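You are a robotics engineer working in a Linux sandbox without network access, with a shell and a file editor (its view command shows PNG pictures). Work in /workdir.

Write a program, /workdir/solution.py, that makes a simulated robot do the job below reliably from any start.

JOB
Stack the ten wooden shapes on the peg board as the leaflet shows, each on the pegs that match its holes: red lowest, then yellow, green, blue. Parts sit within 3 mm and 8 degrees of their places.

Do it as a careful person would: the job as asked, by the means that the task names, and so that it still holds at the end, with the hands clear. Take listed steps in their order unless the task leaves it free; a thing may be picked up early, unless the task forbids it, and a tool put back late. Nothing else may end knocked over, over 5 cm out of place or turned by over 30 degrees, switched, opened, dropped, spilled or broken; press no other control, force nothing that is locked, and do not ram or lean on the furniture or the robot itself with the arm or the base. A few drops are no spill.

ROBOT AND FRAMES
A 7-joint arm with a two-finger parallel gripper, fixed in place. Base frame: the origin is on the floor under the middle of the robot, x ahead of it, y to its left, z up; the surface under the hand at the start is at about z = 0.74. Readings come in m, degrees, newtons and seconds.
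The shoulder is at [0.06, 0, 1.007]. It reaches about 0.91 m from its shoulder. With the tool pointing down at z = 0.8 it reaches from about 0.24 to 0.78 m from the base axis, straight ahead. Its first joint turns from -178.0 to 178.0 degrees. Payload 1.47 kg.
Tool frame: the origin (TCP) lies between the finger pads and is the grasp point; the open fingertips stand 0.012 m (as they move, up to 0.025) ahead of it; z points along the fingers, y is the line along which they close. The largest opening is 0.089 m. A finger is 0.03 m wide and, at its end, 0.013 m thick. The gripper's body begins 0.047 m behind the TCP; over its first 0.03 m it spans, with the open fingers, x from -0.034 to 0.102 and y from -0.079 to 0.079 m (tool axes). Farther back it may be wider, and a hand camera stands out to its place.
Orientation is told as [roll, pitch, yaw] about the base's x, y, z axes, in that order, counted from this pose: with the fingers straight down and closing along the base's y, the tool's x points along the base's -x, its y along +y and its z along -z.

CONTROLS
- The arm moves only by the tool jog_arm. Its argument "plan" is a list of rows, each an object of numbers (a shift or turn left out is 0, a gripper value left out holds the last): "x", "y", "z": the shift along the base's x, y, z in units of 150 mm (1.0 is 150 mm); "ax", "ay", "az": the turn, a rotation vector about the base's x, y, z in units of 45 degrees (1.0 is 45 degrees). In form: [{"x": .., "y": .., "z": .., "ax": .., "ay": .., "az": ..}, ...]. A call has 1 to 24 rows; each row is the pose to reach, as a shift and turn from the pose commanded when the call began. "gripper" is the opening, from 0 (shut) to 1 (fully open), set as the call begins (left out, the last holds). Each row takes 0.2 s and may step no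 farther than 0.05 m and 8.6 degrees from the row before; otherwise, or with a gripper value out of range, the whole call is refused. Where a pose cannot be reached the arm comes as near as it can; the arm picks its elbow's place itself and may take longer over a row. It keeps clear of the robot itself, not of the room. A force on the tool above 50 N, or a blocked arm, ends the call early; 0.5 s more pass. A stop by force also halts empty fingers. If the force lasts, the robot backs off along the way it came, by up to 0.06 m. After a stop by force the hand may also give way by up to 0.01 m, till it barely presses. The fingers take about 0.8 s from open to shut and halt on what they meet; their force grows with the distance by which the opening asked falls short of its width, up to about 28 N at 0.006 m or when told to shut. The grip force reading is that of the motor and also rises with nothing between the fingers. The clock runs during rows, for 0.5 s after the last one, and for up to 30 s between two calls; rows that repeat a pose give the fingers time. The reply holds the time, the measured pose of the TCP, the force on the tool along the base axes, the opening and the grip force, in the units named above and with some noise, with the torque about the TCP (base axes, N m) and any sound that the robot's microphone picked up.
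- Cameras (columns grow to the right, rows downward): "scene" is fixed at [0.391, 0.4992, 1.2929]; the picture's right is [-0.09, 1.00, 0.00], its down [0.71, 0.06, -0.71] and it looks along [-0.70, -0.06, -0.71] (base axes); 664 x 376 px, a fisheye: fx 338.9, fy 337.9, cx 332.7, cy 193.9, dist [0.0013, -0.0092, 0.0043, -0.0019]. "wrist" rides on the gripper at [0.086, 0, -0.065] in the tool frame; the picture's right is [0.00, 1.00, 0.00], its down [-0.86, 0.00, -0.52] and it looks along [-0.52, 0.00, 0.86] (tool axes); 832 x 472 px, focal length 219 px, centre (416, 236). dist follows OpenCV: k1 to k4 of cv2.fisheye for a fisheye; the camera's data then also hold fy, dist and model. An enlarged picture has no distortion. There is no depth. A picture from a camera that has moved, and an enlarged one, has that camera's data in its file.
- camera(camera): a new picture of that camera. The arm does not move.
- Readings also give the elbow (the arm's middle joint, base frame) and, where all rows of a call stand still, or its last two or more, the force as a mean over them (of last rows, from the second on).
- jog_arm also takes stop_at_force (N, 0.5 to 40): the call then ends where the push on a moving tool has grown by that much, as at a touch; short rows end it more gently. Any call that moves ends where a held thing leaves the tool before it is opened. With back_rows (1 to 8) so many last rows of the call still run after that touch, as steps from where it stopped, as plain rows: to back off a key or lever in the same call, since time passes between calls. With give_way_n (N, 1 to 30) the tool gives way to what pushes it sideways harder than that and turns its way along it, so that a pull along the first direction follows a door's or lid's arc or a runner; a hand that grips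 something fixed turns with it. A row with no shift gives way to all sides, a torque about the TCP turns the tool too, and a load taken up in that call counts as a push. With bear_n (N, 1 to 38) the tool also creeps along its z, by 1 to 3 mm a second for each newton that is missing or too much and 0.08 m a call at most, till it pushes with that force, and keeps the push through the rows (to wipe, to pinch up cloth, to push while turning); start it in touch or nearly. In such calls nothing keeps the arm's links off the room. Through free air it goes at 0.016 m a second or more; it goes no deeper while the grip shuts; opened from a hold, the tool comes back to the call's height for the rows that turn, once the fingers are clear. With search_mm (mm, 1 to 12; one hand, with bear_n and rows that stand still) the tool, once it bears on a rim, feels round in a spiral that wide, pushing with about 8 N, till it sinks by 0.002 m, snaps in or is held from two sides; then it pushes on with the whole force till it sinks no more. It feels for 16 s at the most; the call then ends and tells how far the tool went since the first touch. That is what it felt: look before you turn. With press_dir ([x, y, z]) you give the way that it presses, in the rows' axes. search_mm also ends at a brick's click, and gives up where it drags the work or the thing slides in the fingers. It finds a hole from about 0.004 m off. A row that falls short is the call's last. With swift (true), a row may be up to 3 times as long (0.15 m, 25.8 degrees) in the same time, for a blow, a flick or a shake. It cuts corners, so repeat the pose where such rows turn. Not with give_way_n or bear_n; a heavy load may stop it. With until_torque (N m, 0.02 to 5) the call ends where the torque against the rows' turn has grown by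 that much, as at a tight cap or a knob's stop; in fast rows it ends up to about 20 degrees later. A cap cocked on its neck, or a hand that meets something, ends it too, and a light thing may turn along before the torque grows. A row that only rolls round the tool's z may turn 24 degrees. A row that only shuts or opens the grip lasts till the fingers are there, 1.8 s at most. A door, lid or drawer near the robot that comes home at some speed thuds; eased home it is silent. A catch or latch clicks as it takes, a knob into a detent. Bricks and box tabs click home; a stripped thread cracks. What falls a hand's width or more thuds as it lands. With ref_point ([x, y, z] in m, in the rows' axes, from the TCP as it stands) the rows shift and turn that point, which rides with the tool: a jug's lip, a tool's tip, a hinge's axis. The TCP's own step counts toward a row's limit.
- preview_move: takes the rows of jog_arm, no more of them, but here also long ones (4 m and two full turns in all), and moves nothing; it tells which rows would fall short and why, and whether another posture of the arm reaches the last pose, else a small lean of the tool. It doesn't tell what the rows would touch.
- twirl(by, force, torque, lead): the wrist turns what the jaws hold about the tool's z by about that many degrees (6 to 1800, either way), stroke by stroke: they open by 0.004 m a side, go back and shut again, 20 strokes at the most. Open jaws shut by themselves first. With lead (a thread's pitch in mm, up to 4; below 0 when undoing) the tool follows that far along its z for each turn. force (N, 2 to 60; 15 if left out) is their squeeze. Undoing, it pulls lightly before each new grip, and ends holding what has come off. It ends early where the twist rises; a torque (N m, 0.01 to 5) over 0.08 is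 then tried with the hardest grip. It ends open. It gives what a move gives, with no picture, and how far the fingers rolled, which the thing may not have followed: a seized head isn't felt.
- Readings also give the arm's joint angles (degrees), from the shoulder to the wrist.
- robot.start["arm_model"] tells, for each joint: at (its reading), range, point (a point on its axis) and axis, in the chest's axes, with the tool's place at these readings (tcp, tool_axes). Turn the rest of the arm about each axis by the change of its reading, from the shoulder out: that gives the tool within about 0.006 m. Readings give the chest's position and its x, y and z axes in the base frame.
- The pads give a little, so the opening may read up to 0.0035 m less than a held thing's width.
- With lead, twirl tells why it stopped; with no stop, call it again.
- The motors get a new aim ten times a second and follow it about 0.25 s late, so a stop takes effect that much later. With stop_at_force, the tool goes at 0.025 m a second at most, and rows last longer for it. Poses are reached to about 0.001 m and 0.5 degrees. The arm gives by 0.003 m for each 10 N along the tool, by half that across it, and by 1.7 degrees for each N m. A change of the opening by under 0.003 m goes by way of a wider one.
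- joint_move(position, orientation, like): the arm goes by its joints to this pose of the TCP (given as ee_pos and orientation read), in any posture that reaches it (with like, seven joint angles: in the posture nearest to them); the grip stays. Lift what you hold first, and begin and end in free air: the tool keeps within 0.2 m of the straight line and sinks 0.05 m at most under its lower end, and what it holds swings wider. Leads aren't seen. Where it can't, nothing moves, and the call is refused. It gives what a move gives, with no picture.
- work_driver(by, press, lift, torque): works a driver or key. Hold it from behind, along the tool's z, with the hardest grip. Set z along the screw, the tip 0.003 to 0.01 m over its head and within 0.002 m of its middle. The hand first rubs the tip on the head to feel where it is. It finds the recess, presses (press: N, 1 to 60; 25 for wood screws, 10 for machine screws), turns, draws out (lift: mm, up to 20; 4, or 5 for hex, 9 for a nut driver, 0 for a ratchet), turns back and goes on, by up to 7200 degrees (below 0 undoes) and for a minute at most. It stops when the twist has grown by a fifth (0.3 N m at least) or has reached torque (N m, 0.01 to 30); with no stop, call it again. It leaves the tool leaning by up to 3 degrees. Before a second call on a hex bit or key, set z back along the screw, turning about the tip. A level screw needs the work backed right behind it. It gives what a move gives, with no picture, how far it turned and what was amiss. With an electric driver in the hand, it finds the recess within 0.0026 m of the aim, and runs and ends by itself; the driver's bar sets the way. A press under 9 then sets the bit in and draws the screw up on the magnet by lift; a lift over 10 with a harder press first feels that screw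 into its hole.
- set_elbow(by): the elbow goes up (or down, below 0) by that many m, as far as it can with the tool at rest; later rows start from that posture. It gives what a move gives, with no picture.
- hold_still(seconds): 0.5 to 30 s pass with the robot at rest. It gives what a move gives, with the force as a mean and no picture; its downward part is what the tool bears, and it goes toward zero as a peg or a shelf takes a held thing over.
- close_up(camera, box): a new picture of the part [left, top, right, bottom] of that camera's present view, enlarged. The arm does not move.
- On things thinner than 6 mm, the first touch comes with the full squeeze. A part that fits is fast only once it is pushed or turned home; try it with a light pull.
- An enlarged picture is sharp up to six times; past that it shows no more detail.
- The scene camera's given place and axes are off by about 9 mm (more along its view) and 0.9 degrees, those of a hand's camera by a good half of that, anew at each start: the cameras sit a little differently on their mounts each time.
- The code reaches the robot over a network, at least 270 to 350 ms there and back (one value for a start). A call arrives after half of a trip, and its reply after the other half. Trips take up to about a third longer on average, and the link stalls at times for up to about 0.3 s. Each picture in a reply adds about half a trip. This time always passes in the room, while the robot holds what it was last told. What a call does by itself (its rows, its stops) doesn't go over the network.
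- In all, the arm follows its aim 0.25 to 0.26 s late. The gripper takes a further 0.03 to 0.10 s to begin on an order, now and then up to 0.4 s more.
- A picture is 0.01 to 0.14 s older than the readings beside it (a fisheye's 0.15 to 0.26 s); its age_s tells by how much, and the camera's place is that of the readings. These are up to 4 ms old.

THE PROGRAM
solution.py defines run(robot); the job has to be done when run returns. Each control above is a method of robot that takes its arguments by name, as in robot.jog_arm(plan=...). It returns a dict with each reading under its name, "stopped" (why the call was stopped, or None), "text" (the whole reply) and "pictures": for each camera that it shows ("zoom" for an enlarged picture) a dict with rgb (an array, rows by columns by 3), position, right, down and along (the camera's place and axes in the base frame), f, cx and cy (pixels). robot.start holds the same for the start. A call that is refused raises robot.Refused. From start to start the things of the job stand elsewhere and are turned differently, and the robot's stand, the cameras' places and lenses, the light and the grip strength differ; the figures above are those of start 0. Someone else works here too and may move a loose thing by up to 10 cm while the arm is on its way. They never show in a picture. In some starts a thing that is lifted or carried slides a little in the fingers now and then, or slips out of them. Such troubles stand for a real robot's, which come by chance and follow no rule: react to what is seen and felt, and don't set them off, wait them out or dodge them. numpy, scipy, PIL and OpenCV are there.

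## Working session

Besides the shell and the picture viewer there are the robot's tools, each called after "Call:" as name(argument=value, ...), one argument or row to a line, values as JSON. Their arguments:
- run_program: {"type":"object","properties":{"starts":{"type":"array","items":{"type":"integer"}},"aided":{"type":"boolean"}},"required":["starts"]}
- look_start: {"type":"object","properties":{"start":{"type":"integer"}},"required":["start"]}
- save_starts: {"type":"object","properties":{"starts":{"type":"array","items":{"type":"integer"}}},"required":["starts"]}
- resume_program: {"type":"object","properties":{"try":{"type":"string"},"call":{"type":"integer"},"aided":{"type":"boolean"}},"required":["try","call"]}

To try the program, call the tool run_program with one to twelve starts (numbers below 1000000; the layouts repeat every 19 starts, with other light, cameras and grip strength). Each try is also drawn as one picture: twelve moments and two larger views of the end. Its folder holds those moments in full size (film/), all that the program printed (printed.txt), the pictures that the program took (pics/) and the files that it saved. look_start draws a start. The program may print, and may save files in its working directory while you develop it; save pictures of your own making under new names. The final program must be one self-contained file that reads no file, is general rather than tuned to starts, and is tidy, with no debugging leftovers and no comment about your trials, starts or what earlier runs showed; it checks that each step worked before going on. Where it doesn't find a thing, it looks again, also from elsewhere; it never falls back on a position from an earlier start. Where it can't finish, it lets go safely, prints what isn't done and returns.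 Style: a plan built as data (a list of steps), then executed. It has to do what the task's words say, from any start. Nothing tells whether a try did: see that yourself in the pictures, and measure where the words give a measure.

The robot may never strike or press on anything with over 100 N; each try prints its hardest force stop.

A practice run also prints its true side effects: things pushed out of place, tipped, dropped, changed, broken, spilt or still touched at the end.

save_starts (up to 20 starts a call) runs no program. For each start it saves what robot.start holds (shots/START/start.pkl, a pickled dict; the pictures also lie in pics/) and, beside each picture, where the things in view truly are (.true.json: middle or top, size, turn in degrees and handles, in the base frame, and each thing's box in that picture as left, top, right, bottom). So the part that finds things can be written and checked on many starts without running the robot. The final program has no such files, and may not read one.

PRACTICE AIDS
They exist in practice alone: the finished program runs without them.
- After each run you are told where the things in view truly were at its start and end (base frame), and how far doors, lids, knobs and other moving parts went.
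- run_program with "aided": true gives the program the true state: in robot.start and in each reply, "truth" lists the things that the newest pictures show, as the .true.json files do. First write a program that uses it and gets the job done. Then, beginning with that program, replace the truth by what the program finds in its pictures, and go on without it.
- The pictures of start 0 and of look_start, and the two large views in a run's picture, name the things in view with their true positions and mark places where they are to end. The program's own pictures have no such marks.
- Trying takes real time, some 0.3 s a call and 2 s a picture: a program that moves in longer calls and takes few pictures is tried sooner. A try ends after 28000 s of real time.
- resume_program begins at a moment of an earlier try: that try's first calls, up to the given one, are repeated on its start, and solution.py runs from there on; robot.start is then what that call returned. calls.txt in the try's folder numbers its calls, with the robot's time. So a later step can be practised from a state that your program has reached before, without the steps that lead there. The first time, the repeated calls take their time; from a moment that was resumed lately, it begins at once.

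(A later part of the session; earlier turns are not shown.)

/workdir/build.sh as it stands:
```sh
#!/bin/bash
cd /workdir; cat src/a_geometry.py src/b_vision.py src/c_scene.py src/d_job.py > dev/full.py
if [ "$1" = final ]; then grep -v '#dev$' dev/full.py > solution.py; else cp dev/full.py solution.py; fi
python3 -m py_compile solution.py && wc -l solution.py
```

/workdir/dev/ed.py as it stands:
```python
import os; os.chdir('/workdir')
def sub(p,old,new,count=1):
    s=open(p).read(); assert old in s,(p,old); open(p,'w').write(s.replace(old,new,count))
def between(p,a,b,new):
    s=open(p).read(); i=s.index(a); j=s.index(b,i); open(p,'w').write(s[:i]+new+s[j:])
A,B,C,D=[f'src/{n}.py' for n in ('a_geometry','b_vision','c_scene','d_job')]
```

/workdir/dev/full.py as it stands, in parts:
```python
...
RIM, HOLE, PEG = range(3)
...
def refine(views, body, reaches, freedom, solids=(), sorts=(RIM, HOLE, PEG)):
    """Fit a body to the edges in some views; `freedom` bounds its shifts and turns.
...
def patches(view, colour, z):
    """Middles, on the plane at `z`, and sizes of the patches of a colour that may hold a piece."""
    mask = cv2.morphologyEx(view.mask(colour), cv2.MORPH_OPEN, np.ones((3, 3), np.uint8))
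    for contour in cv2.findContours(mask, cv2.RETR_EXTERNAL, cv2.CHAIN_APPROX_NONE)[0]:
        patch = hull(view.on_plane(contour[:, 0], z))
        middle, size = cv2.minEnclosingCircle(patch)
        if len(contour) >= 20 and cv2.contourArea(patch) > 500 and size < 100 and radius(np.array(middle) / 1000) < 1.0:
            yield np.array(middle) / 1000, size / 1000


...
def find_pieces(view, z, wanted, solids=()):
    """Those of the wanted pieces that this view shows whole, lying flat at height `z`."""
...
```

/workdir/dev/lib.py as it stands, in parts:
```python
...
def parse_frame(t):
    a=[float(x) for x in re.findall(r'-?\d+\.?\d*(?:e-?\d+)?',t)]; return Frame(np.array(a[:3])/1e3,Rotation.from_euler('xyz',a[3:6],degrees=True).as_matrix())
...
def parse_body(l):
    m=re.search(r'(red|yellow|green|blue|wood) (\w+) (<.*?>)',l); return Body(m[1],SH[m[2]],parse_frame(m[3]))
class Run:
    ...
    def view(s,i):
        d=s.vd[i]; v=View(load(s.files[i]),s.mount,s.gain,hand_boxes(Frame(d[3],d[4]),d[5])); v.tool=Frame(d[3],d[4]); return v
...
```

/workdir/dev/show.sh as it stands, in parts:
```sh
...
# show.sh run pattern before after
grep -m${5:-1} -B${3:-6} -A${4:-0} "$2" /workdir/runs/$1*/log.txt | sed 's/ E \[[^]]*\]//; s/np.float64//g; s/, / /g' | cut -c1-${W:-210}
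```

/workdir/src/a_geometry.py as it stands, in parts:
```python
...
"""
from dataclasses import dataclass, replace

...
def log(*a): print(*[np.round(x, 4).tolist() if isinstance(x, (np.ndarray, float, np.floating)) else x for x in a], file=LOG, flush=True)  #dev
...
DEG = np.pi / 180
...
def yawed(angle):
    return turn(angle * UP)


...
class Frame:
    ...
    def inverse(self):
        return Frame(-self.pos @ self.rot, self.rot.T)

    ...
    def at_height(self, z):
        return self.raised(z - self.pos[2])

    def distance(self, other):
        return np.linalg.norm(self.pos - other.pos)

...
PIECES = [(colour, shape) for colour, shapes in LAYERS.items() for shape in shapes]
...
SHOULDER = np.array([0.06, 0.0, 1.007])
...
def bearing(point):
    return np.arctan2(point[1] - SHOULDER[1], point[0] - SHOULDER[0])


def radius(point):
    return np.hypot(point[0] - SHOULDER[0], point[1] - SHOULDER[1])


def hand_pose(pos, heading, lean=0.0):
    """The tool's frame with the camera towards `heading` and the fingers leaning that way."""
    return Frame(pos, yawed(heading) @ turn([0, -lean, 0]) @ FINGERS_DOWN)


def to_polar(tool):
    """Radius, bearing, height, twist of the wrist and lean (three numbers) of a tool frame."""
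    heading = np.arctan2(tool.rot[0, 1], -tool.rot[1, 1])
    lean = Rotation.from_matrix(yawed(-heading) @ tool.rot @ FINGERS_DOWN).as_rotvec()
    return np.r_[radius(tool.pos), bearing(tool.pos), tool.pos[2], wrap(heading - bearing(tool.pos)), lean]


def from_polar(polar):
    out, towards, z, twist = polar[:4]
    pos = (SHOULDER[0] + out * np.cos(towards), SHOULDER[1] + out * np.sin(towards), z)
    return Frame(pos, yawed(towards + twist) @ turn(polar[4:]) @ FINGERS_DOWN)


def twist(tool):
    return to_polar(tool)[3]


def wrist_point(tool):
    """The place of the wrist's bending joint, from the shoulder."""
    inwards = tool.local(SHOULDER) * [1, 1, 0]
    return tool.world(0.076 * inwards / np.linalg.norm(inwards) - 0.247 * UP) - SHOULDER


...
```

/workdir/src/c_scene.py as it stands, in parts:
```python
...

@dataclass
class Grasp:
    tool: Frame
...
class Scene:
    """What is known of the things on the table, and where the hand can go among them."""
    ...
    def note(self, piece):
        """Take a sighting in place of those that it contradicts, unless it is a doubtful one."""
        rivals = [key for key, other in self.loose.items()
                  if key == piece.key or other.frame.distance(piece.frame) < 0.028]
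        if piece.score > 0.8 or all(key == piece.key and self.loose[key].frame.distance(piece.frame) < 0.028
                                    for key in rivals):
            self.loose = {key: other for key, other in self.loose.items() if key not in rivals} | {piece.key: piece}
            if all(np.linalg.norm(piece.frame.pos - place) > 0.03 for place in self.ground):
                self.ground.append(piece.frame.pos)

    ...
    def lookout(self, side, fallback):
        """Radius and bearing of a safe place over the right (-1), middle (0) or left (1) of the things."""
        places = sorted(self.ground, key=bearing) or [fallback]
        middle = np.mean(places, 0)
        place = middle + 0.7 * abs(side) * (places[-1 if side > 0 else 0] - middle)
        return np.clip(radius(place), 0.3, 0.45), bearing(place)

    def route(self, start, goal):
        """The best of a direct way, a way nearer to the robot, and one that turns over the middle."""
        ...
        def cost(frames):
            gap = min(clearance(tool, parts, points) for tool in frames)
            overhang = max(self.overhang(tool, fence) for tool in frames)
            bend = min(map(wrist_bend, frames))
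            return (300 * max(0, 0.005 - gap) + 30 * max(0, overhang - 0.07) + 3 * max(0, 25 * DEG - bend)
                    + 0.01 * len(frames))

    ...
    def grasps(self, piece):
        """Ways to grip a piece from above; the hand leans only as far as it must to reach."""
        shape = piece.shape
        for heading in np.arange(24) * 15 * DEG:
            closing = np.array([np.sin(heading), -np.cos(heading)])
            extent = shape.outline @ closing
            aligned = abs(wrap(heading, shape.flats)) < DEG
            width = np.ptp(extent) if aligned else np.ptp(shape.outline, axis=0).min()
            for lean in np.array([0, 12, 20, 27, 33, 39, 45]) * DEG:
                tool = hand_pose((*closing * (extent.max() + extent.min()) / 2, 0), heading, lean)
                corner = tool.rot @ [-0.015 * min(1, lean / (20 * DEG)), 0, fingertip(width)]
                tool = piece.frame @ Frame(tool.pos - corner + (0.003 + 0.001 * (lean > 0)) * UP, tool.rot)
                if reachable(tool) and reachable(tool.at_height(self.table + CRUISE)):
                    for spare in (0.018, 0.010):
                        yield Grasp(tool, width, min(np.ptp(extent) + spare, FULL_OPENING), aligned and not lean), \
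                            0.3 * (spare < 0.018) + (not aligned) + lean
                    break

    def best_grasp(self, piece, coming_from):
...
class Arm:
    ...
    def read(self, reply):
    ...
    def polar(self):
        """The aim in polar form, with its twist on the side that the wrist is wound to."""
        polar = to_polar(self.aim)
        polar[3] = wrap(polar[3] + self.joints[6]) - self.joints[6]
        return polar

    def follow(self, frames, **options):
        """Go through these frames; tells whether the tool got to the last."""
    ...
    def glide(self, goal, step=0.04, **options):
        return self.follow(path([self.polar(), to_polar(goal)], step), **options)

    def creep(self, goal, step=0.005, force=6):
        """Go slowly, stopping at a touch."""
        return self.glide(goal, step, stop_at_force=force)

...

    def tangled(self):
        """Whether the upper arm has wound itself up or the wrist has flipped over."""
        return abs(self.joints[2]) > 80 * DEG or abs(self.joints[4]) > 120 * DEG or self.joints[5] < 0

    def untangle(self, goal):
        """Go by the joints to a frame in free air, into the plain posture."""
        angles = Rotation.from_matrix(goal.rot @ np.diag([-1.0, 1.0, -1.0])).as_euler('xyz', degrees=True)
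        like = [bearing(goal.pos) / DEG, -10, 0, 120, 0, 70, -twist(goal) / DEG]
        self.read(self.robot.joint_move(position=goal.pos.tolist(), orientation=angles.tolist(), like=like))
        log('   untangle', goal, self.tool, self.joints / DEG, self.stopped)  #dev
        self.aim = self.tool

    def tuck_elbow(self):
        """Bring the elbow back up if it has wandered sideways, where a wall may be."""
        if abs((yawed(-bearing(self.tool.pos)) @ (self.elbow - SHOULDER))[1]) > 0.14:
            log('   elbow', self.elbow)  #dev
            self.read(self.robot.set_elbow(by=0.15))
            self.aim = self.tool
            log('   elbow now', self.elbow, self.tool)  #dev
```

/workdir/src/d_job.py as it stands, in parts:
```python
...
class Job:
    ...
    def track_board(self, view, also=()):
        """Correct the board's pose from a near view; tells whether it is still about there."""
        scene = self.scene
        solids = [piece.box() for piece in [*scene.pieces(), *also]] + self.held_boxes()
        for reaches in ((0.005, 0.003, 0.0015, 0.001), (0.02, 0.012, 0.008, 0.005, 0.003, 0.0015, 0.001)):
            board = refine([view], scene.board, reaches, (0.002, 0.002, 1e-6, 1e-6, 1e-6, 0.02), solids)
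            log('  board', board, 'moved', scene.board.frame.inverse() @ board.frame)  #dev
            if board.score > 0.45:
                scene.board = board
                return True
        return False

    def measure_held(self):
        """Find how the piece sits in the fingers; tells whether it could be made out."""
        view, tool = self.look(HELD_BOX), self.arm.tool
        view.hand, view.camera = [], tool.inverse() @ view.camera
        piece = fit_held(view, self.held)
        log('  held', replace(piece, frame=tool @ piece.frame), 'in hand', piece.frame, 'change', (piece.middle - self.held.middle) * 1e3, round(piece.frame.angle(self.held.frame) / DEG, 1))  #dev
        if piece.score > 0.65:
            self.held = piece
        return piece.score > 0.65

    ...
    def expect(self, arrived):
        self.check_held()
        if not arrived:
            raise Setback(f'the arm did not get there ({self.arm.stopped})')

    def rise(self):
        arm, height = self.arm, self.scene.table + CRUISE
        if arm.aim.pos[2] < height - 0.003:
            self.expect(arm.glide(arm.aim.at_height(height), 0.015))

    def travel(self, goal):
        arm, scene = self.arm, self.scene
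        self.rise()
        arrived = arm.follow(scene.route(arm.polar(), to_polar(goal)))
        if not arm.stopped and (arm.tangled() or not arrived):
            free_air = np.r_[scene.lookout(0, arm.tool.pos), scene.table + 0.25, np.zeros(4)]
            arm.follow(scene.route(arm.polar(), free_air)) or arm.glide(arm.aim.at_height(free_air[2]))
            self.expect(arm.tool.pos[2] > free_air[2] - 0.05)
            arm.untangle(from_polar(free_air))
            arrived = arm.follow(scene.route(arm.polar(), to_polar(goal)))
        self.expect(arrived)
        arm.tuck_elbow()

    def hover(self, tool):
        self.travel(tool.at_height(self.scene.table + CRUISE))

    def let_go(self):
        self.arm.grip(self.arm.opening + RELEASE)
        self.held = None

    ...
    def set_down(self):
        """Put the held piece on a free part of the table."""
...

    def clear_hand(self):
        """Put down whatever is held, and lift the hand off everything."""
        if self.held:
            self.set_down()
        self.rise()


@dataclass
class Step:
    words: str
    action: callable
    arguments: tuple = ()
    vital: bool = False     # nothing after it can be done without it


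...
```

View /workdir/dev/a.png

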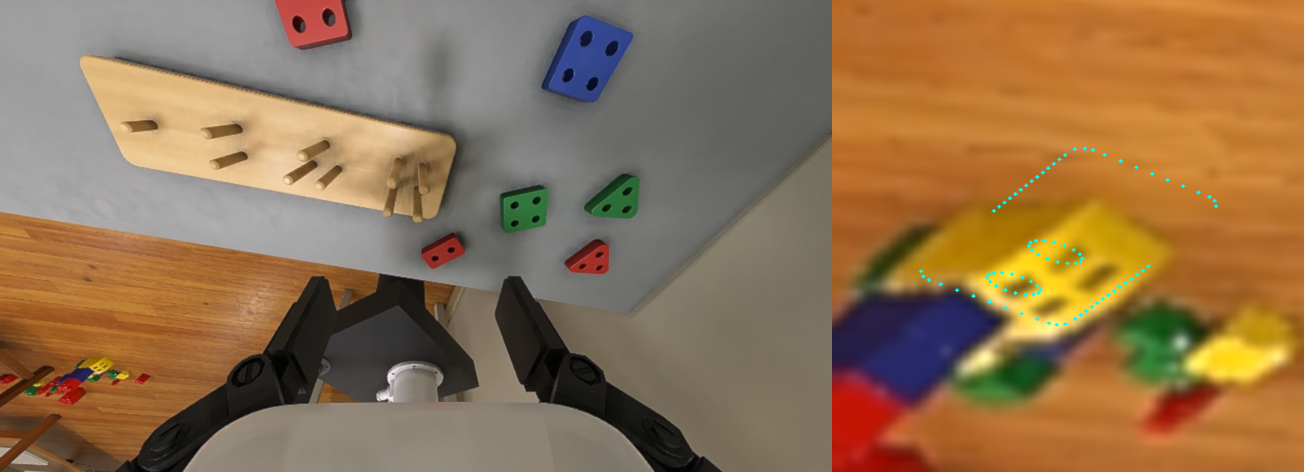

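```bash
cd /workdir && cat > dev/e1.py <<'E'
from ed import *
sub(A,'from dataclasses import','from contextlib import suppress\nfrom dataclasses import')
sub(B,'''        if len(contour) >= 20 and cv2.contourArea(patch) > 500 and size < 100 and radius(np.array(middle) / 1000) < 1.0:
            yield np.array(middle) / 1000, size / 1000
''','''        middle = np.array(middle) / 1000
        near = np.linalg.norm(middle - view.camera.pos[:2]) < 0.55 and radius(middle) < 1.0
        if near and len(contour) >= 20 and cv2.contourArea(patch) > 500 and size < 100:
            yield middle, size / 1000
''')
sub(C,'''            if all(np.linalg.norm(piece.frame.pos - place) > 0.03 for place in self.ground):''',
'''            if piece.score > 0.8 and all(np.linalg.norm(piece.frame.pos - place) > 0.03 for place in self.ground):''')
sub(C,'''"""Ways to grip a piece from above; the hand leans only as far as it must to reach."""''','''"""Ways to grip a piece from above, upright or leaning, each with its cost."""''')
sub(C,'''                            0.3 * (spare < 0.018) + (not aligned) + lean
                    break
''','''                            0.3 * (spare < 0.018) + (not aligned) + 2 * lean
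''')
between(C,'    def tangled(self):','\n\n\0' if False else '    def tuck_elbow','''    def tangled(self):
        """Whether the upper arm has wound itself up or the wrist has flipped over."""
        return abs(self.joints[2]) > 60 * DEG or abs(self.joints[4]) > 120 * DEG or self.joints[5] < 0

    def untangle(self, goal):
        """Go by the joints to a frame in free air, as near to the plain posture as there is a way."""
        angles = Rotation.from_matrix(goal.rot @ np.diag([-1.0, 1.0, -1.0])).as_euler('xyz', degrees=True)
        plain = np.array([bearing(goal.pos) / DEG, 0, 0, 113, 0, 67, -twist(goal) / DEG])
        for share in (1.0, 0.5, 1.0, 0.5, 1.0):
            like = share * plain + (1 - share) * self.joints / DEG
            with suppress(self.robot.Refused):
                self.read(self.robot.joint_move(position=goal.pos.tolist(), orientation=angles.tolist(),
                                                like=like.tolist()))
            log('   untangle', goal, self.tool, self.joints / DEG, self.stopped)  #dev
            self.aim = self.tool
            if self.stopped or abs(self.joints / DEG - plain).max() < 30:
                return

''')
s=open(C).read(); i=s.index('    def tuck_elbow'); open(C,'w').write(s[:i]+'''    def tuck_elbow(self):
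        """Bring the elbow back up if it has wandered sideways, where a wall may be."""
        x, y, _ = wrist_point(self.tool)
        if abs((yawed(-np.arctan2(y, x)) @ (self.elbow - SHOULDER))[1]) > 0.07:
            log('   elbow', self.elbow)  #dev
            self.read(self.robot.set_elbow(by=0.15))
            self.aim = self.tool
            log('   elbow now', self.elbow, self.tool, self.joints / DEG, self.stopped)  #dev


''')
between(D,'    def travel(self, goal):','    def hover(','''    def unwind(self):
        """Bring the arm back to its plain posture, in free air over the middle of the things."""
        arm, scene = self.arm, self.scene
        free_air = np.r_[0.47, scene.lookout(0, arm.tool.pos)[1], scene.table + 0.25, np.zeros(4)]
        self.rise()
        arm.follow(scene.route(arm.polar(), free_air)) or arm.glide(arm.aim.at_height(free_air[2]))
        self.expect(arm.tool.pos[2] > free_air[2] - 0.05)
        arm.untangle(from_polar(free_air))

    def travel(self, goal):
        def go():
            return arm.follow(self.scene.route(arm.polar(), to_polar(goal)))

        arm = self.arm
        if arm.tangled() and not self.held and arm.tool.distance(goal) > 0.05:
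            self.unwind()
        self.rise()
        arrived = go() or not arm.stopped and go()
        if not arrived and not arm.stopped:
            self.unwind()
            arrived = go()
        self.expect(arrived)
        arm.tuck_elbow()

''')
between(D,'        for reaches in ((0.005, 0.003, 0.0015, 0.001), (0.02','    def measure_held','''        fits = [refine([view], scene.board, reaches, (0.002, 0.002, 1e-6, 1e-6, 1e-6, 0.02), solids)
                for reaches in ((0.005, 0.003, 0.0015, 0.001), (0.02, 0.012, 0.008, 0.005, 0.003, 0.0015, 0.001))]
        board = max(fits, key=lambda fit: fit.shares[RIM] + fit.shares[PEG])
        log('  board', board, 'moved', scene.board.frame.inverse() @ board.frame, [round(f.shares[RIM] + f.shares[PEG], 2) for f in fits])  #dev
        if board.shares[RIM] + board.shares[PEG] < 1.1:
            return False
        scene.board = board
        return True

''')
between(D,'    def clear_hand','@dataclass\nclass Step','''    def clear_hand(self):
        """Put down whatever is held, right where it is if need be, and lift the hand off everything."""
        arm, troubles = self.arm, (Setback, self.robot.Refused)
        if self.held:
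            with suppress(*troubles):
                self.set_down()
        with suppress(*troubles):
            if self.held:
                arm.creep(arm.aim.at_height(self.scene.table + 0.02), force=4)
                self.let_go()
            self.rise()


''')
E
PYTHONPATH=dev python3 dev/e1.py && ./build.sh && tail -c 300 src/c_scene.py | cat -A | tail -5; cd dev; sed -i 's/^for g,c in s.grasps.*/t=time.time(); g=s.best_grasp(p,hand_pose((.3,.4,.88),1.)); print(g,g.info,time.time()-t); sys.exit()\nfor g,c in s.grasps(p):/' t.py; cat > t.py <<'E'
from lib import *
r=Run('010_start29')
s=Scene(); s.table=r.table
s.leaflet=parse_frame('<[388.1, 758.9, 740.1] [0.0, 0.0, -45.3]>')
s.board=parse_body('wood board <[216.5, 486.7, 740.1] [-0.0, 0.0, -44.3]>')
for i in range(7):
    for p in find_pieces(r.view(i),s.table,PIECES): s.note(p)
for p in s.loose.values():
    t=time.time(); g=s.best_grasp(p,hand_pose((.3,.4,.88),1.)); print(p,g,g.info,round(time.time()-t,2))
E
python3 t.py
```

```text
1341 solution.py
            self.read(self.robot.set_elbow(by=0.15))$
            self.aim = self.tool$
            log('   elbow now', self.elbow, self.tool, self.joints / DEG, self.stopped)  #dev$
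$
$
red circle <[-61.7, 709.0, 740.1] [-0.0, 0.0, -15.6]> s=0.94 [1.0, 1.0] Grasp(tool=<[-60.5, 706.9, 770.9] [-180.0, -39.0, 119.4]>, width=np.float64(0.0516), opening=np.float64(0.0696), direct=False) [ 5.429  0.05   0.058 19.705] 0.34
yellow triangle <[291.2, 695.0, 740.1] [0.0, -0.0, 110.4]> s=0.90 [1.0, 1.0] Grasp(tool=<[294.4, 689.3, 770.8] [-180.0, -39.0, 50.4]>, width=np.float64(0.05240000000000001), opening=np.float64(0.0704), direct=False) [  5.425   0.03    0.054 -20.864] 0.57
red square <[315.8, 556.9, 740.1] [-0.0, -0.0, 66.8]> s=0.88 [1.0, 1.0] Grasp(tool=<[315.8, 556.9, 765.4] [180.0, -0.0, 66.8]>, width=np.float64(0.052199999999999996), opening=np.float64(0.0702), direct=True) [1.14  0.035 0.03  1.484] 1.09
green triangle <[504.1, 229.9, 740.1] [-0.0, -0.0, 82.6]> s=0.89 [1.0, 1.0] Grasp(tool=<[507.8, 234.8, 765.3] [180.0, -0.0, 142.6]>, width=np.float64(0.05240000000000001), opening=np.float64(0.0704), direct=True) [  1.215   0.017   0.063 114.913] 1.15
red triangle <[460.5, 147.8, 740.1] [-0.0, -0.0, 81.8]> s=0.88 [1.0, 1.0] Grasp(tool=<[464.3, 152.6, 765.3] [180.0, -0.0, 141.8]>, width=np.float64(0.05240000000000001), opening=np.float64(0.0704), direct=True) [  1.506   0.017   0.069 121.129] 1.04
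yellow oblong <[477.1, 576.0, 740.1] [0.0, 0.0, 162.8]> s=0.92 [1.0, 1.0] Grasp(tool=<[476.0, 572.3, 772.6] [180.0, -39.0, 72.8]>, width=np.float64(0.031700000000000006), opening=np.float64(0.04970000000000001), direct=False) [ 5.426  0.017  0.053 18.806] 0.41
red oblong <[285.2, 278.5, 740.1] [0.0, 0.0, 90.9]> s=0.91 [0.96, 1.0] Grasp(tool=<[285.2, 278.5, 767.7] [180.0, 0.0, 0.9]>, width=np.float64(0.031700000000000006), opening=np.float64(0.04970000000000001), direct=True) [  0.788   0.017  -0.083 -50.183] 0.95
green square <[402.6, 280.0, 740.1] [-0.0, -0.0, 71.1]> s=0.89 [1.0, 1.0] Grasp(tool=<[402.6, 280.0, 765.4] [180.0, -0.0, 71.1]>, width=np.float64(0.052199999999999996), opening=np.float64(0.0702), direct=True) [ 0.526  0.027 -0.03  31.828] 1.06
blue square <[497.3, 394.3, 740.1] [0.0, -0.0, 43.4]> s=0.88 [1.0, 0.98] Grasp(tool=<[497.3, 394.3, 765.4] [-180.0, -0.0, 43.4]>, width=np.float64(0.052199999999999996), opening=np.float64(0.0702), direct=True) [0.495 0.05  0.045 1.37 ] 0.62
yellow square <[578.9, 474.4, 740.1] [-0.0, -0.0, 25.3]> s=0.87 [0.81, 1.0] Grasp(tool=<[576.7, 473.4, 770.8] [180.0, -39.0, 25.3]>, width=np.float64(0.052199999999999996), opening=np.float64(0.0702), direct=False) [  5.411   0.033   0.058 -17.21 ] 0.42
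```

```bash
cd /workdir && sed -i 's/(not aligned) + 2 \* lean/(not aligned) + 5 * lean/' src/c_scene.py && ./build.sh && cd dev && python3 t.py | cut -c1-200 | sed 's/np.float64//g'
```

```text
1341 solution.py
red circle <[-61.7, 709.0, 740.1] [-0.0, 0.0, -15.6]> s=0.94 [1.0, 1.0] Grasp(tool=<[-58.7, 711.9, 767.8] [-180.0, -12.0, 44.4]>, width=(0.0516), opening=(0.0696), direct=False) [ 
yellow triangle <[291.2, 695.0, 740.1] [0.0, -0.0, 110.4]> s=0.90 [1.0, 1.0] Grasp(tool=<[296.2, 691.5, 770.9] [-180.0, -33.0, 50.4]>, width=(0.05240000000000001), opening=(0.0704)
red square <[315.8, 556.9, 740.1] [-0.0, -0.0, 66.8]> s=0.88 [1.0, 1.0] Grasp(tool=<[315.8, 556.9, 765.4] [180.0, -0.0, 66.8]>, width=(0.052199999999999996), opening=(0.0702), dire
green triangle <[504.1, 229.9, 740.1] [-0.0, -0.0, 82.6]> s=0.89 [1.0, 1.0] Grasp(tool=<[507.8, 234.8, 765.3] [180.0, -0.0, 142.6]>, width=(0.05240000000000001), opening=(0.0704), 
red triangle <[460.5, 147.8, 740.1] [-0.0, -0.0, 81.8]> s=0.88 [1.0, 1.0] Grasp(tool=<[464.3, 152.6, 765.3] [180.0, -0.0, 141.8]>, width=(0.05240000000000001), opening=(0.0704), di
yellow oblong <[477.1, 576.0, 740.1] [0.0, 0.0, 162.8]> s=0.92 [1.0, 1.0] Grasp(tool=<[476.8, 575.2, 772.9] [180.0, -33.0, 72.8]>, width=(0.031700000000000006), opening=(0.04970000
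red oblong <[285.2, 278.5, 740.1] [0.0, 0.0, 90.9]> s=0.91 [0.96, 1.0] Grasp(tool=<[285.2, 278.5, 767.7] [180.0, 0.0, 0.9]>, width=(0.031700000000000006), opening=(0.04970000000000
green square <[402.6, 280.0, 740.1] [-0.0, -0.0, 71.1]> s=0.89 [1.0, 1.0] Grasp(tool=<[402.6, 280.0, 765.4] [180.0, -0.0, 71.1]>, width=(0.052199999999999996), opening=(0.0702), di
blue square <[497.3, 394.3, 740.1] [0.0, -0.0, 43.4]> s=0.88 [1.0, 0.98] Grasp(tool=<[497.3, 394.3, 765.4] [-180.0, -0.0, 43.4]>, width=(0.052199999999999996), opening=(0.0702), di
yellow square <[578.9, 474.4, 740.1] [-0.0, -0.0, 25.3]> s=0.87 [0.81, 1.0] Grasp(tool=<[577.1, 478.2, 767.8] [180.0, -12.0, 115.3]>, width=(0.052199999999999996), opening=(0.0702)
```

Call:
run_program(
  starts=[41,47,48,31,32,33,34,35,36,37],
)

```text
start 41: the program ran to its end; ended at 565 s after 308 calls; force stops 0; side effects: none; picture: runs/013_start41/film.png
truly, at the start (base frame, m): peg board middle [0.225, 0.369, 0.788], turned -37.0 degrees; wooden circle middle [0.113, 0.636, 0.748], turned 130.0 degrees; wooden oblong middle [0.602, 0.137, 0.748], turned 119.0 degrees; wooden oblong middle [0.055, 0.526, 0.748], turned -88.0 degrees; wooden triangle middle [0.496, 0.412, 0.748], turned -176.0 degrees; wooden triangle middle [0.002, 0.717, 0.748], turned -50.0 degrees; wooden triangle middle [0.426, 0.166, 0.748], turned 146.0 degrees; wooden square middle [0.22, 0.788, 0.748], turned -133.0 degrees; wooden square middle [0.351, 0.477, 0.748], turned -27.0 degrees; wooden square middle [0.453, 0.315, 0.748], turned 135.0 degrees; wooden square middle [0.341, 0.603, 0.748], turned 48.0 degrees
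truly, at the end (base frame, m): peg board middle [0.226, 0.369, 0.788], turned -37.0 degrees; wooden circle middle [0.126, 0.446, 0.771], turned 172.0 degrees; wooden oblong middle [0.189, 0.397, 0.771], turned 143.0 degrees; wooden oblong middle [0.19, 0.398, 0.787], turned -37.0 degrees; wooden triangle middle [0.258, 0.341, 0.771], turned -157.0 degrees; wooden triangle middle [0.26, 0.351, 0.787], turned -37.0 degrees; wooden triangle middle [0.257, 0.341, 0.803], turned -158.0 degrees; wooden square middle [0.325, 0.293, 0.771], turned 142.0 degrees; wooden square middle [0.325, 0.293, 0.787], turned -38.0 degrees; wooden square middle [0.325, 0.293, 0.803], turned 142.0 degrees; wooden square middle [0.325, 0.293, 0.819], turned 53.0 degrees
All ten shapes are stacked.

start 47: the program ran to its end; ended at 527 s after 257 calls; force stops 0; side effects: none; picture: runs/013_start47/film.png
truly, at the start (base frame, m): peg board middle [0.412, 0.239, 0.788], turned -45.0 degrees; wooden circle middle [0.263, 0.549, 0.748], turned -135.0 degrees; wooden oblong middle [0.408, 0.36, 0.748], turned -141.0 degrees; wooden oblong middle [0.369, 0.694, 0.748], turned 119.0 degrees; wooden triangle middle [0.56, 0.335, 0.748], turned -88.0 degrees; wooden triangle middle [0.122, 0.607, 0.748], turned -144.0 degrees; wooden triangle middle [0.647, 0.092, 0.748], turned 74.0 degrees; wooden square middle [0.366, 0.432, 0.748], turned 16.0 degrees; wooden square middle [0.49, 0.535, 0.748], turned 165.0 degrees; wooden square middle [0.693, 0.22, 0.748], turned 34.0 degrees; wooden square middle [0.232, 0.398, 0.748], turned 39.0 degrees
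truly, at the end (base frame, m): peg board middle [0.412, 0.239, 0.788], turned -45.0 degrees; wooden circle middle [0.322, 0.327, 0.771], turned -167.0 degrees; wooden oblong middle [0.38, 0.272, 0.771], turned 135.0 degrees; wooden oblong middle [0.379, 0.271, 0.787], turned 135.0 degrees; wooden triangle middle [0.444, 0.216, 0.771], turned -45.0 degrees; wooden triangle middle [0.441, 0.206, 0.787], turned -165.0 degrees; wooden triangle middle [0.432, 0.213, 0.803], turned 75.0 degrees; wooden square middle [0.502, 0.15, 0.771], turned -45.0 degrees; wooden square middle [0.501, 0.151, 0.787], turned 135.0 degrees; wooden square middle [0.501, 0.151, 0.803], turned 45.0 degrees; wooden square middle [0.502, 0.15, 0.819], turned -44.0 degrees
red circle: the fingers did not close on it
All ten shapes are stacked.

start 48: the program ran to its end; ended at 1534 s after 718 calls; force stops 0; side effects: none; picture: runs/013_start48/film.png
truly, at the start (base frame, m): peg board middle [0.215, 0.487, 0.788], turned -44.0 degrees; wooden circle middle [-0.062, 0.71, 0.748], turned -161.0 degrees; wooden oblong middle [0.285, 0.279, 0.748], turned -89.0 degrees; wooden oblong middle [0.477, 0.577, 0.748], turned 164.0 degrees; wooden triangle middle [0.455, 0.149, 0.748], turned 82.0 degrees; wooden triangle middle [0.296, 0.693, 0.748], turned -130.0 degrees; wooden triangle middle [0.508, 0.235, 0.748], turned -37.0 degrees; wooden square middle [0.316, 0.558, 0.748], turned 67.0 degrees; wooden square middle [0.579, 0.476, 0.748], turned 115.0 degrees; wooden square middle [0.403, 0.281, 0.748], turned -109.0 degrees; wooden square middle [0.497, 0.395, 0.748], turned -47.0 degrees
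truly, at the end (base frame, m): peg board middle [0.215, 0.487, 0.788], turned -44.0 degrees; wooden circle middle [0.125, 0.574, 0.771], turned 161.0 degrees; wooden oblong middle [0.183, 0.518, 0.771], turned -44.0 degrees; wooden oblong middle [0.477, 0.577, 0.748], turned 164.0 degrees; wooden triangle middle [0.236, 0.462, 0.771], turned 76.0 degrees; wooden triangle middle [0.296, 0.693, 0.748], turned -130.0 degrees; wooden triangle middle [0.508, 0.235, 0.748], turned -37.0 degrees; wooden square middle [0.25, 0.587, 0.766], turned 67.0 degrees; wooden square middle [0.579, 0.476, 0.748], turned 115.0 degrees; wooden square middle [0.403, 0.281, 0.748], turned -109.0 degrees; wooden square middle [0.497, 0.395, 0.748], turned -47.0 degrees
red square: it slipped out of the fingers
red square: it is nowhere to be seen
red square: it is nowhere to be seen
red square: it is nowhere to be seen
red square: it is nowhere to be seen
red square: it is nowhere to be seen
red square: it is nowhere to be seen
yellow oblong: it is not where it was seen
yellow oblong: it is not where it was seen
yellow oblong: it is not where it was seen
yellow oblong: it is not where it was seen
yellow oblong: it is not where it was seen
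yellow oblong: it is not where it was seen
yellow oblong: it is not where it was seen
yellow triangle: it is not where it was seen
yellow triangle: it is not where it was seen
yellow triangle: it is not where it was seen
yellow triangle: it is not where it was seen
yellow triangle: it is not where it was seen
yellow triangle: it is not where it was seen
yellow triangle: it is not where it was seen
Not done: stack the red square (every attempt failed); stack the yellow oblong (every attempt failed); stack the yellow triangle (every attempt failed); stack the yellow square (a shape that belongs under it is missing); stack the green triangle (a shape that belongs under it is missing); stack the green square (a shape that belongs under it is missing); stack the blue square (a shape that belongs under it is missing)

start 31: the program ran to its end; ended at 573 s after 289 calls; force stops 0; side effects: none; picture: runs/013_start31/film.png
truly, at the start (base frame, m): peg board middle [0.292, 0.341, 0.788], turned 136.0 degrees; wooden circle middle [0.019, 0.745, 0.748], turned -164.0 degrees; wooden oblong middle [0.308, 0.537, 0.748], turned -97.0 degrees; wooden oblong middle [0.112, 0.457, 0.748], turned 125.0 degrees; wooden triangle middle [0.489, 0.191, 0.748], turned -158.0 degrees; wooden triangle middle [0.241, 0.589, 0.748], turned 146.0 degrees; wooden triangle middle [0.381, 0.487, 0.748], turned 96.0 degrees; wooden square middle [0.196, 0.69, 0.748], turned -46.0 degrees; wooden square middle [0.593, 0.477, 0.748], turned -71.0 degrees; wooden square middle [0.591, 0.344, 0.748], turned -19.0 degrees; wooden square middle [0.496, 0.45, 0.748], turned -99.0 degrees
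truly, at the end (base frame, m): peg board middle [0.292, 0.34, 0.788], turned 136.0 degrees; wooden circle middle [0.382, 0.253, 0.771], turned 84.0 degrees; wooden oblong middle [0.325, 0.309, 0.771], turned -44.0 degrees; wooden oblong middle [0.325, 0.309, 0.787], turned 136.0 degrees; wooden triangle middle [0.271, 0.366, 0.771], turned -104.0 degrees; wooden triangle middle [0.261, 0.362, 0.787], turned 136.0 degrees; wooden triangle middle [0.26, 0.363, 0.803], turned 136.0 degrees; wooden square middle [0.202, 0.428, 0.771], turned -45.0 degrees; wooden square middle [0.202, 0.427, 0.787], turned -44.0 degrees; wooden square middle [0.202, 0.428, 0.803], turned -44.0 degrees; wooden square middle [0.201, 0.428, 0.819], turned -44.0 degrees
red triangle: the fingers did not close on it
All ten shapes are stacked.

start 32: the program ran to its end; ended at 643 s after 335 calls; force stops 0; side effects: none; picture: runs/013_start32/film.png
truly, at the start (base frame, m): peg board middle [0.119, 0.521, 0.788], turned 149.0 degrees; wooden circle middle [0.41, 0.481, 0.748], turned 35.0 degrees; wooden oblong middle [0.616, 0.37, 0.748], turned -111.0 degrees; wooden oblong middle [0.219, 0.684, 0.748], turned -38.0 degrees; wooden triangle middle [0.579, 0.253, 0.748], turned -68.0 degrees; wooden triangle middle [-0.035, 0.704, 0.748], turned 178.0 degrees; wooden triangle middle [0.52, 0.152, 0.748], turned -145.0 degrees; wooden square middle [0.153, 0.743, 0.748], turned 177.0 degrees; wooden square middle [0.337, 0.369, 0.748], turned 92.0 degrees; wooden square middle [0.512, 0.334, 0.748], turned -62.0 degrees; wooden square middle [0.327, 0.595, 0.748], turned 121.0 degrees
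truly, at the end (base frame, m): peg board middle [0.119, 0.52, 0.788], turned 149.0 degrees; wooden circle middle [0.226, 0.455, 0.771], turned 44.0 degrees; wooden oblong middle [0.159, 0.496, 0.771], turned -32.0 degrees; wooden oblong middle [0.159, 0.497, 0.787], turned -31.0 degrees; wooden triangle middle [0.084, 0.545, 0.771], turned 28.0 degrees; wooden triangle middle [0.083, 0.535, 0.787], turned 148.0 degrees; wooden triangle middle [0.092, 0.54, 0.803], turned -91.0 degrees; wooden square middle [0.012, 0.587, 0.771], turned 149.0 degrees; wooden square middle [0.012, 0.587, 0.787], turned 59.0 degrees; wooden square middle [0.012, 0.585, 0.803], turned -32.0 degrees; wooden square middle [0.012, 0.586, 0.819], turned 59.0 degrees
yellow square: the arm did not get there (stopped in row 5: the force on the tool changed by as much as was asked; the commanded pose now lies on the row's line, as far along as the tool got)
blue square: the arm did not get there (None)
All ten shapes are stacked.

start 33: the program ran to its end; ended at 553 s after 273 calls; force stops 0; side effects: none; picture: runs/013_start33/film.png
truly, at the start (base frame, m): peg board middle [0.178, 0.468, 0.788], turned -41.0 degrees; wooden circle middle [0.123, 0.704, 0.748], turned -69.0 degrees; wooden oblong middle [0.364, 0.304, 0.748], turned 161.0 degrees; wooden oblong middle [0.192, 0.815, 0.748], turned -141.0 degrees; wooden triangle middle [0.569, 0.389, 0.748], turned 149.0 degrees; wooden triangle middle [0.014, 0.725, 0.748], turned -55.0 degrees; wooden triangle middle [0.609, 0.235, 0.748], turned -39.0 degrees; wooden square middle [0.305, 0.694, 0.748], turned 171.0 degrees; wooden square middle [0.321, 0.561, 0.748], turned 3.0 degrees; wooden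 square middle [0.464, 0.326, 0.748], turned 101.0 degrees; wooden square middle [0.224, 0.599, 0.748], turned 113.0 degrees
truly, at the end (base frame, m): peg board middle [0.178, 0.467, 0.788], turned -41.0 degrees; wooden circle middle [0.082, 0.549, 0.771], turned -57.0 degrees; wooden oblong middle [0.144, 0.497, 0.771], turned 139.0 degrees; wooden oblong middle [0.192, 0.913, 0.748], turned -131.0 degrees; wooden triangle middle [0.2, 0.443, 0.771], turned 79.0 degrees; wooden triangle middle [0.21, 0.446, 0.787], turned -41.0 degrees; wooden triangle middle [0.21, 0.446, 0.803], turned -41.0 degrees; wooden square middle [0.272, 0.384, 0.771], turned 139.0 degrees; wooden square middle [0.272, 0.384, 0.787], turned 49.0 degrees; wooden square middle [0.273, 0.384, 0.803], turned 139.0 degrees; wooden square middle [0.272, 0.385, 0.819], turned 139.0 degrees
yellow oblong: the fingers did not close on it
yellow oblong: there is no way to grip it
yellow oblong: there is no way to grip it
yellow oblong: there is no way to grip it
yellow oblong: there is no way to grip it
yellow oblong: there is no way to grip it
yellow oblong: there is no way to grip it
Not done: stack the yellow oblong (every attempt failed)

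start 34: the program ran to its end; ended at 535 s after 267 calls; force stops 0; side effects: none; picture: runs/013_start34/film.png
truly, at the start (base frame, m): peg board middle [0.191, 0.417, 0.788], turned -45.0 degrees; wooden circle middle [0.371, 0.618, 0.748], turned -138.0 degrees; wooden oblong middle [0.119, 0.343, 0.748], turned -34.0 degrees; wooden oblong middle [0.372, 0.392, 0.748], turned 4.0 degrees; wooden triangle middle [0.401, 0.235, 0.748], turned -26.0 degrees; wooden triangle middle [0.099, 0.702, 0.748], turned -119.0 degrees; wooden triangle middle [0.306, 0.132, 0.748], turned -147.0 degrees; wooden square middle [0.214, 0.568, 0.748], turned 177.0 degrees; wooden square middle [0.586, 0.216, 0.748], turned 112.0 degrees; wooden square middle [0.396, 0.096, 0.748], turned 51.0 degrees; wooden square middle [0.32, 0.463, 0.748], turned -130.0 degrees; pennant middle [-0.048, 0.89, 0.783], turned 135.0 degrees
truly, at the end (base frame, m): peg board middle [0.191, 0.417, 0.788], turned -45.0 degrees; wooden circle middle [0.102, 0.506, 0.771], turned -93.0 degrees; wooden oblong middle [0.158, 0.449, 0.771], turned -45.0 degrees; wooden oblong middle [0.158, 0.45, 0.787], turned 135.0 degrees; wooden triangle middle [0.213, 0.392, 0.771], turned 75.0 degrees; wooden triangle middle [0.219, 0.385, 0.787], turned -165.0 degrees; wooden triangle middle [0.222, 0.395, 0.803], turned -45.0 degrees; wooden square middle [0.28, 0.329, 0.771], turned -135.0 degrees; wooden square middle [0.28, 0.329, 0.787], turned 135.0 degrees; wooden square middle [0.281, 0.329, 0.803], turned 135.0 degrees; wooden square middle [0.281, 0.328, 0.819], turned -135.0 degrees
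red triangle: the arm did not get there (stopped in row 5: the force on the tool changed by as much as was asked; the commanded pose now lies on the row's line, as far along as the tool got)
yellow square: it slipped out of the fingers
All ten shapes are stacked.

start 35: the program ran to its end; ended at 854 s after 427 calls; force stops 0; side effects: none; picture: runs/013_start35/film.png
truly, at the start (base frame, m): peg board middle [0.155, 0.417, 0.788], turned -60.0 degrees; wooden circle middle [0.194, 0.672, 0.748], turned 65.0 degrees; wooden oblong middle [0.341, 0.153, 0.748], turned -124.0 degrees; wooden oblong middle [0.332, 0.605, 0.748], turned 175.0 degrees; wooden triangle middle [0.451, 0.48, 0.748], turned 67.0 degrees; wooden triangle middle [0.19, 0.801, 0.748], turned 20.0 degrees; wooden triangle middle [0.377, 0.267, 0.748], turned 22.0 degrees; wooden square middle [-0.024, 0.695, 0.748], turned -176.0 degrees; wooden square middle [0.245, 0.543, 0.748], turned -115.0 degrees; wooden square middle [0.533, 0.382, 0.748], turned 8.0 degrees; wooden square middle [0.102, 0.694, 0.748], turned -44.0 degrees; shape stacker leaflet middle [0.507, 0.68, 0.873], turned -51.0 degrees
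truly, at the end (base frame, m): peg board middle [0.156, 0.417, 0.788], turned -60.0 degrees; wooden circle middle [0.101, 0.592, 0.764], turned -169.0 degrees; wooden oblong middle [0.133, 0.457, 0.771], turned -60.0 degrees; wooden oblong middle [0.132, 0.456, 0.787], turned 120.0 degrees; wooden triangle middle [0.17, 0.388, 0.771], turned 60.0 degrees; wooden triangle middle [0.17, 0.387, 0.787], turned 60.0 degrees; wooden triangle middle [0.169, 0.387, 0.803], turned 60.0 degrees; wooden square middle [0.219, 0.308, 0.771], turned 120.0 degrees; wooden square middle [0.219, 0.308, 0.787], turned -60.0 degrees; wooden square middle [0.219, 0.308, 0.803], turned -60.0 degrees; wooden square middle [0.218, 0.307, 0.819], turned 30.0 degrees
red circle: it slipped out of the fingers
red circle: it is nowhere to be seen
red circle: it is nowhere to be seen
red circle: it is nowhere to be seen
red circle: it is nowhere to be seen
red circle: it is nowhere to be seen
red circle: it is nowhere to be seen
green square: it slipped out of the fingers
Not done: stack the red circle (every attempt failed)

start 36: the program ran to its end; ended at 494 s after 258 calls; force stops 0; side effects: none; picture: runs/013_start36/film.png
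truly, at the start (base frame, m): peg board middle [0.267, 0.55, 0.788], turned 34.0 degrees; wooden circle middle [0.139, 0.622, 0.748], turned -31.0 degrees; wooden oblong middle [0.491, 0.077, 0.748], turned -133.0 degrees; wooden oblong middle [0.455, 0.452, 0.748], turned 68.0 degrees; wooden triangle middle [0.604, 0.334, 0.748], turned -154.0 degrees; wooden triangle middle [-0.001, 0.661, 0.748], turned 1.0 degrees; wooden triangle middle [0.429, 0.352, 0.748], turned 60.0 degrees; wooden square middle [0.079, 0.789, 0.748], turned 110.0 degrees; wooden square middle [0.306, 0.409, 0.748], turned -61.0 degrees; wooden square middle [0.366, 0.289, 0.748], turned 42.0 degrees; wooden square middle [0.264, 0.297, 0.748], turned 55.0 degrees
truly, at the end (base frame, m): peg board middle [0.267, 0.55, 0.788], turned 34.0 degrees; wooden circle middle [0.164, 0.478, 0.771], turned -43.0 degrees; wooden oblong middle [0.23, 0.523, 0.771], turned -146.0 degrees; wooden oblong middle [0.23, 0.523, 0.787], turned 34.0 degrees; wooden triangle middle [0.305, 0.573, 0.771], turned -86.0 degrees; wooden triangle middle [0.296, 0.576, 0.787], turned 35.0 degrees; wooden triangle middle [0.295, 0.576, 0.803], turned 35.0 degrees; wooden square middle [0.371, 0.621, 0.771], turned 124.0 degrees; wooden square middle [0.372, 0.621, 0.787], turned 34.0 degrees; wooden square middle [0.372, 0.62, 0.803], turned 124.0 degrees; wooden square middle [0.372, 0.62, 0.819], turned 124.0 degrees; shape stacker leaflet middle [0.558, 0.721, 0.873], turned -47.0 degrees
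All ten shapes are stacked.

start 37: the program ran to its end; ended at 554 s after 271 calls; force stops 0; side effects: none; picture: runs/013_start37/film.png
truly, at the start (base frame, m): peg board middle [0.309, 0.394, 0.788], turned -37.0 degrees; wooden circle middle [0.082, 0.704, 0.748], turned -44.0 degrees; wooden oblong middle [0.725, 0.317, 0.748], turned -162.0 degrees; wooden oblong middle [0.253, 0.274, 0.748], turned 50.0 degrees; wooden triangle middle [0.677, 0.147, 0.748], turned -179.0 degrees; wooden triangle middle [0.331, 0.573, 0.748], turned -139.0 degrees; wooden triangle middle [0.455, 0.187, 0.748], turned -114.0 degrees; wooden square middle [0.14, 0.644, 0.748], turned -45.0 degrees; wooden square middle [0.508, 0.09, 0.748], turned -126.0 degrees; wooden square middle [0.584, 0.261, 0.748], turned 47.0 degrees; wooden square middle [0.503, 0.503, 0.748], turned -59.0 degrees
truly, at the end (base frame, m): peg board middle [0.309, 0.394, 0.788], turned -37.0 degrees; wooden circle middle [0.208, 0.47, 0.771], turned -58.0 degrees; wooden oblong middle [0.272, 0.421, 0.771], turned -36.0 degrees; wooden oblong middle [0.273, 0.421, 0.787], turned -36.0 degrees; wooden triangle middle [0.341, 0.366, 0.771], turned -157.0 degrees; wooden triangle middle [0.342, 0.366, 0.787], turned -157.0 degrees; wooden triangle middle [0.342, 0.365, 0.803], turned -157.0 degrees; wooden square middle [0.41, 0.318, 0.771], turned -127.0 degrees; wooden square middle [0.409, 0.319, 0.787], turned -37.0 degrees; wooden square middle [0.409, 0.319, 0.803], turned 53.0 degrees; wooden square middle [0.409, 0.319, 0.819], turned -37.0 degrees
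red square: the arm did not get there (stopped in row 5: the force on the tool changed by as much as was asked; the commanded pose now lies on the row's line, as far along as the tool got)
All ten shapes are stacked.
```

```bash
cd /workdir && for s in 48 34 35; do echo == $s; grep -B4 "slipped" runs/013_start$s/log.txt | sed 's/ J \[[^]]*\] E \[[^]]*\]//; s/np.float64//g; s/, / /g' | cut -c1-260; done; echo; grep -B8 -A5 "did not close" runs/013_start33/log.txt | sed 's/ J \[[^]]*\] E \[[^]]*\]//; s/np.float64//g; s/, / /g' | cut -c1-260
```

```text
== 48
   jog 223.9 5 {'stop_at_force': 6} <[316.2 558.7 786.3] [179.6 -0.2 66.9]> err [-0.3 0.5 -0.8] 0.5 F [0.0 -1.0 -0.3] w 0.0694  
   jog 225.8 5 {'stop_at_force': 6} <[316.4 558.2 764.7] [179.6 -0.2 66.9]> err [-0.1 0.0 -0.4] 0.5 F [-0.6 0.0 0.9] w 0.0694  
   jog 227.8 1 {'gripper': 0.0} <[316.9 557.7 765.5] [179.6 -0.2 66.9]> err [0.4 -0.5 0.5] 0.5 F [-0.1 -0.9 -0.2] w 0.052  
   jog 231.2 8 {} <[317.7 558.6 885.2] [179.8 -0.3 66.9]> err [1.1 0.6 0.4] 0.4 F [0.7 1.1 0.5] w 0.0002 stopped in row 8: the held thing left the tool; the commanded pose is now the measured one 
SETBACK red square it slipped out of the fingers
== 34
   jog 373.0 5 {'stop_at_force': 6} <[586.3 215.5 786.6] [-179.9 -0.1 111.4]> err [-0.4 -0.8 -0.4] 0.4 F [-0.7 -0.3 -0.5] w 0.0694  
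   jog 374.9 5 {'stop_at_force': 6} <[586.1 215.7 764.4] [-179.9 -0.1 111.4]> err [-0.6 -0.6 -0.6] 0.4 F [-0.4 -0.5 -0.1] w 0.0694  
   jog 376.8 1 {'gripper': 0.0} <[586.3 215.9 764.4] [-179.9 -0.1 111.4]> err [-0.2 -0.2 -0.4] 0.4 F [0.1 0.0 0.2] w 0.0522  
   jog 379.1 9 {} <[587.5 217.8 841.1] [179.5 0.0 111.4]> err [1.1 1.8 -43.6] 0.6 F [0.2 1.0 1.9] w 0.0 stopped in row 7: the held thing left the tool; the commanded pose is now the measured one 
SETBACK yellow square it slipped out of the fingers
== 35
   jog 88.9 4 {'stop_at_force': 10} <[93.1 525.7 795.4] [180.0 0.2 120.1]> err [0.1 0.5 6.8] 0.0 F [-0.6 -1.3 0.0] w 0.0512 stopped in row 4: the force on the tool changed by as much as was asked; the commanded pose now lies on the row's line as far along as t
   jog 90.4 2 {'stop_at_force': 10} <[93.1 525.9 795.4] [180.0 0.2 120.1]> err [0.0 0.2 6.8] 0.0 F [-0.7 0.0 -0.2] w 0.0512 stopped in row 2: the force on the tool changed by as much as was asked; the commanded pose now lies on the row's line as far along as t
  lowered red circle [1.2127 1.0238 -7.5313] 0.7
   jog 92.7 6 {} <[91.8 525.8 878.7] [179.9 0.0 120.1]> err [-1.3 -0.1 -6.1] 0.2 F [-0.1 0.0 0.3] w 0.0001 stopped in row 6: the held thing left the tool; the commanded pose is now the measured one 
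SETBACK red circle it slipped out of the fingers
--
   jog 755.2 5 {'stop_at_force': 6} <[531.0 380.5 786.1] [-180.0 0.1 -171.8]> err [-0.6 -1.5 -0.9] 0.4 F [0.5 0.0 1.7] w 0.0696  
   jog 757.0 5 {'stop_at_force': 6} <[530.8 381.7 764.2] [-180.0 0.1 -171.7]> err [-0.8 -0.3 -0.8] 0.5 F [-0.1 -0.7 -0.5] w 0.0696  
   jog 759.0 1 {'gripper': 0.0} <[530.8 381.4 764.1] [-180.0 0.1 -171.8]> err [-0.5 -0.5 -0.7] 0.4 F [-0.7 -0.9 -0.4] w 0.0521  
   jog 762.0 9 {} <[532.1 381.0 883.9] [179.9 0.3 -172.1]> err [0.9 -0.7 -0.9] 0.3 F [0.0 0.3 0.3] w 0.0001 stopped in row 9: the held thing left the tool; the commanded pose is now the measured one 
SETBACK green square it slipped out of the fingers

  see ['yo 0.90 0.193,0.815' 'yt 0.76 0.009,0.722']
  pick yellow oblong <[192.6 814.6 740.6] [0.0 0.0 39.6]> s=0.90 [1.0 1.0] Grasp(tool=<[193.2 810.8 773.1] [-180.0 -39.0 99.6]> width=(0.0317) opening=(0.07022223855325237) direct=False) [8.453 0.05 0.0589 18.9643]
   jog 300.4 1 {'gripper': 0.7890139163286783} <[195.2 810.6 886.7] [-179.9 -38.8 114.2]> err [1.0 -0.1 0.8] 0.2 F [0.3 -0.3 0.1] w 0.0702  
   jog 301.9 2 {} <[193.8 811.1 885.6] [-179.5 -38.9 99.4]> err [0.6 0.3 0.0] 0.4 F [-0.8 0.5 -1.0] w 0.0702  
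   jog 306.4 5 {'stop_at_force': 6} <[193.3 811.1 795.3] [-179.6 -38.9 99.4]> err [0.1 0.3 0.2] 0.3 F [-0.7 -0.3 -1.0] w 0.0702  
   jog 308.2 5 {'stop_at_force': 6} <[192.2 811.2 772.3] [-179.6 -38.9 99.4]> err [-1.0 0.4 -0.8] 0.3 F [-0.2 -0.3 0.2] w 0.0702  
   jog 310.2 1 {'gripper': 0.0} <[192.2 811.0 772.2] [-179.6 -38.9 99.4]> err [-0.7 0.1 -0.7] 0.3 F [-0.6 -0.8 0.4] w 0.0  
   jog 311.9 1 {'gripper': 0.7890139163286783} <[192.2 811.0 772.2] [-179.6 -38.9 99.4]> err [-0.5 0.0 -0.5] 0.3 F [-0.2 0.0 -0.5] w 0.0701  
SETBACK yellow oblong the fingers did not close on it
   jog 314.4 8 {} <[191.6 809.9 884.9] [-179.6 -38.8 99.4]> err [-0.9 -1.1 -0.7] 0.4 F [-0.8 0.0 0.4] w 0.0701  
  see ['yo 0.89 0.193,0.912']
SETBACK yellow oblong there is no way to grip it
  see ['yo 0.90 0.193,0.912']
SETBACK yellow oblong there is no way to grip it
```

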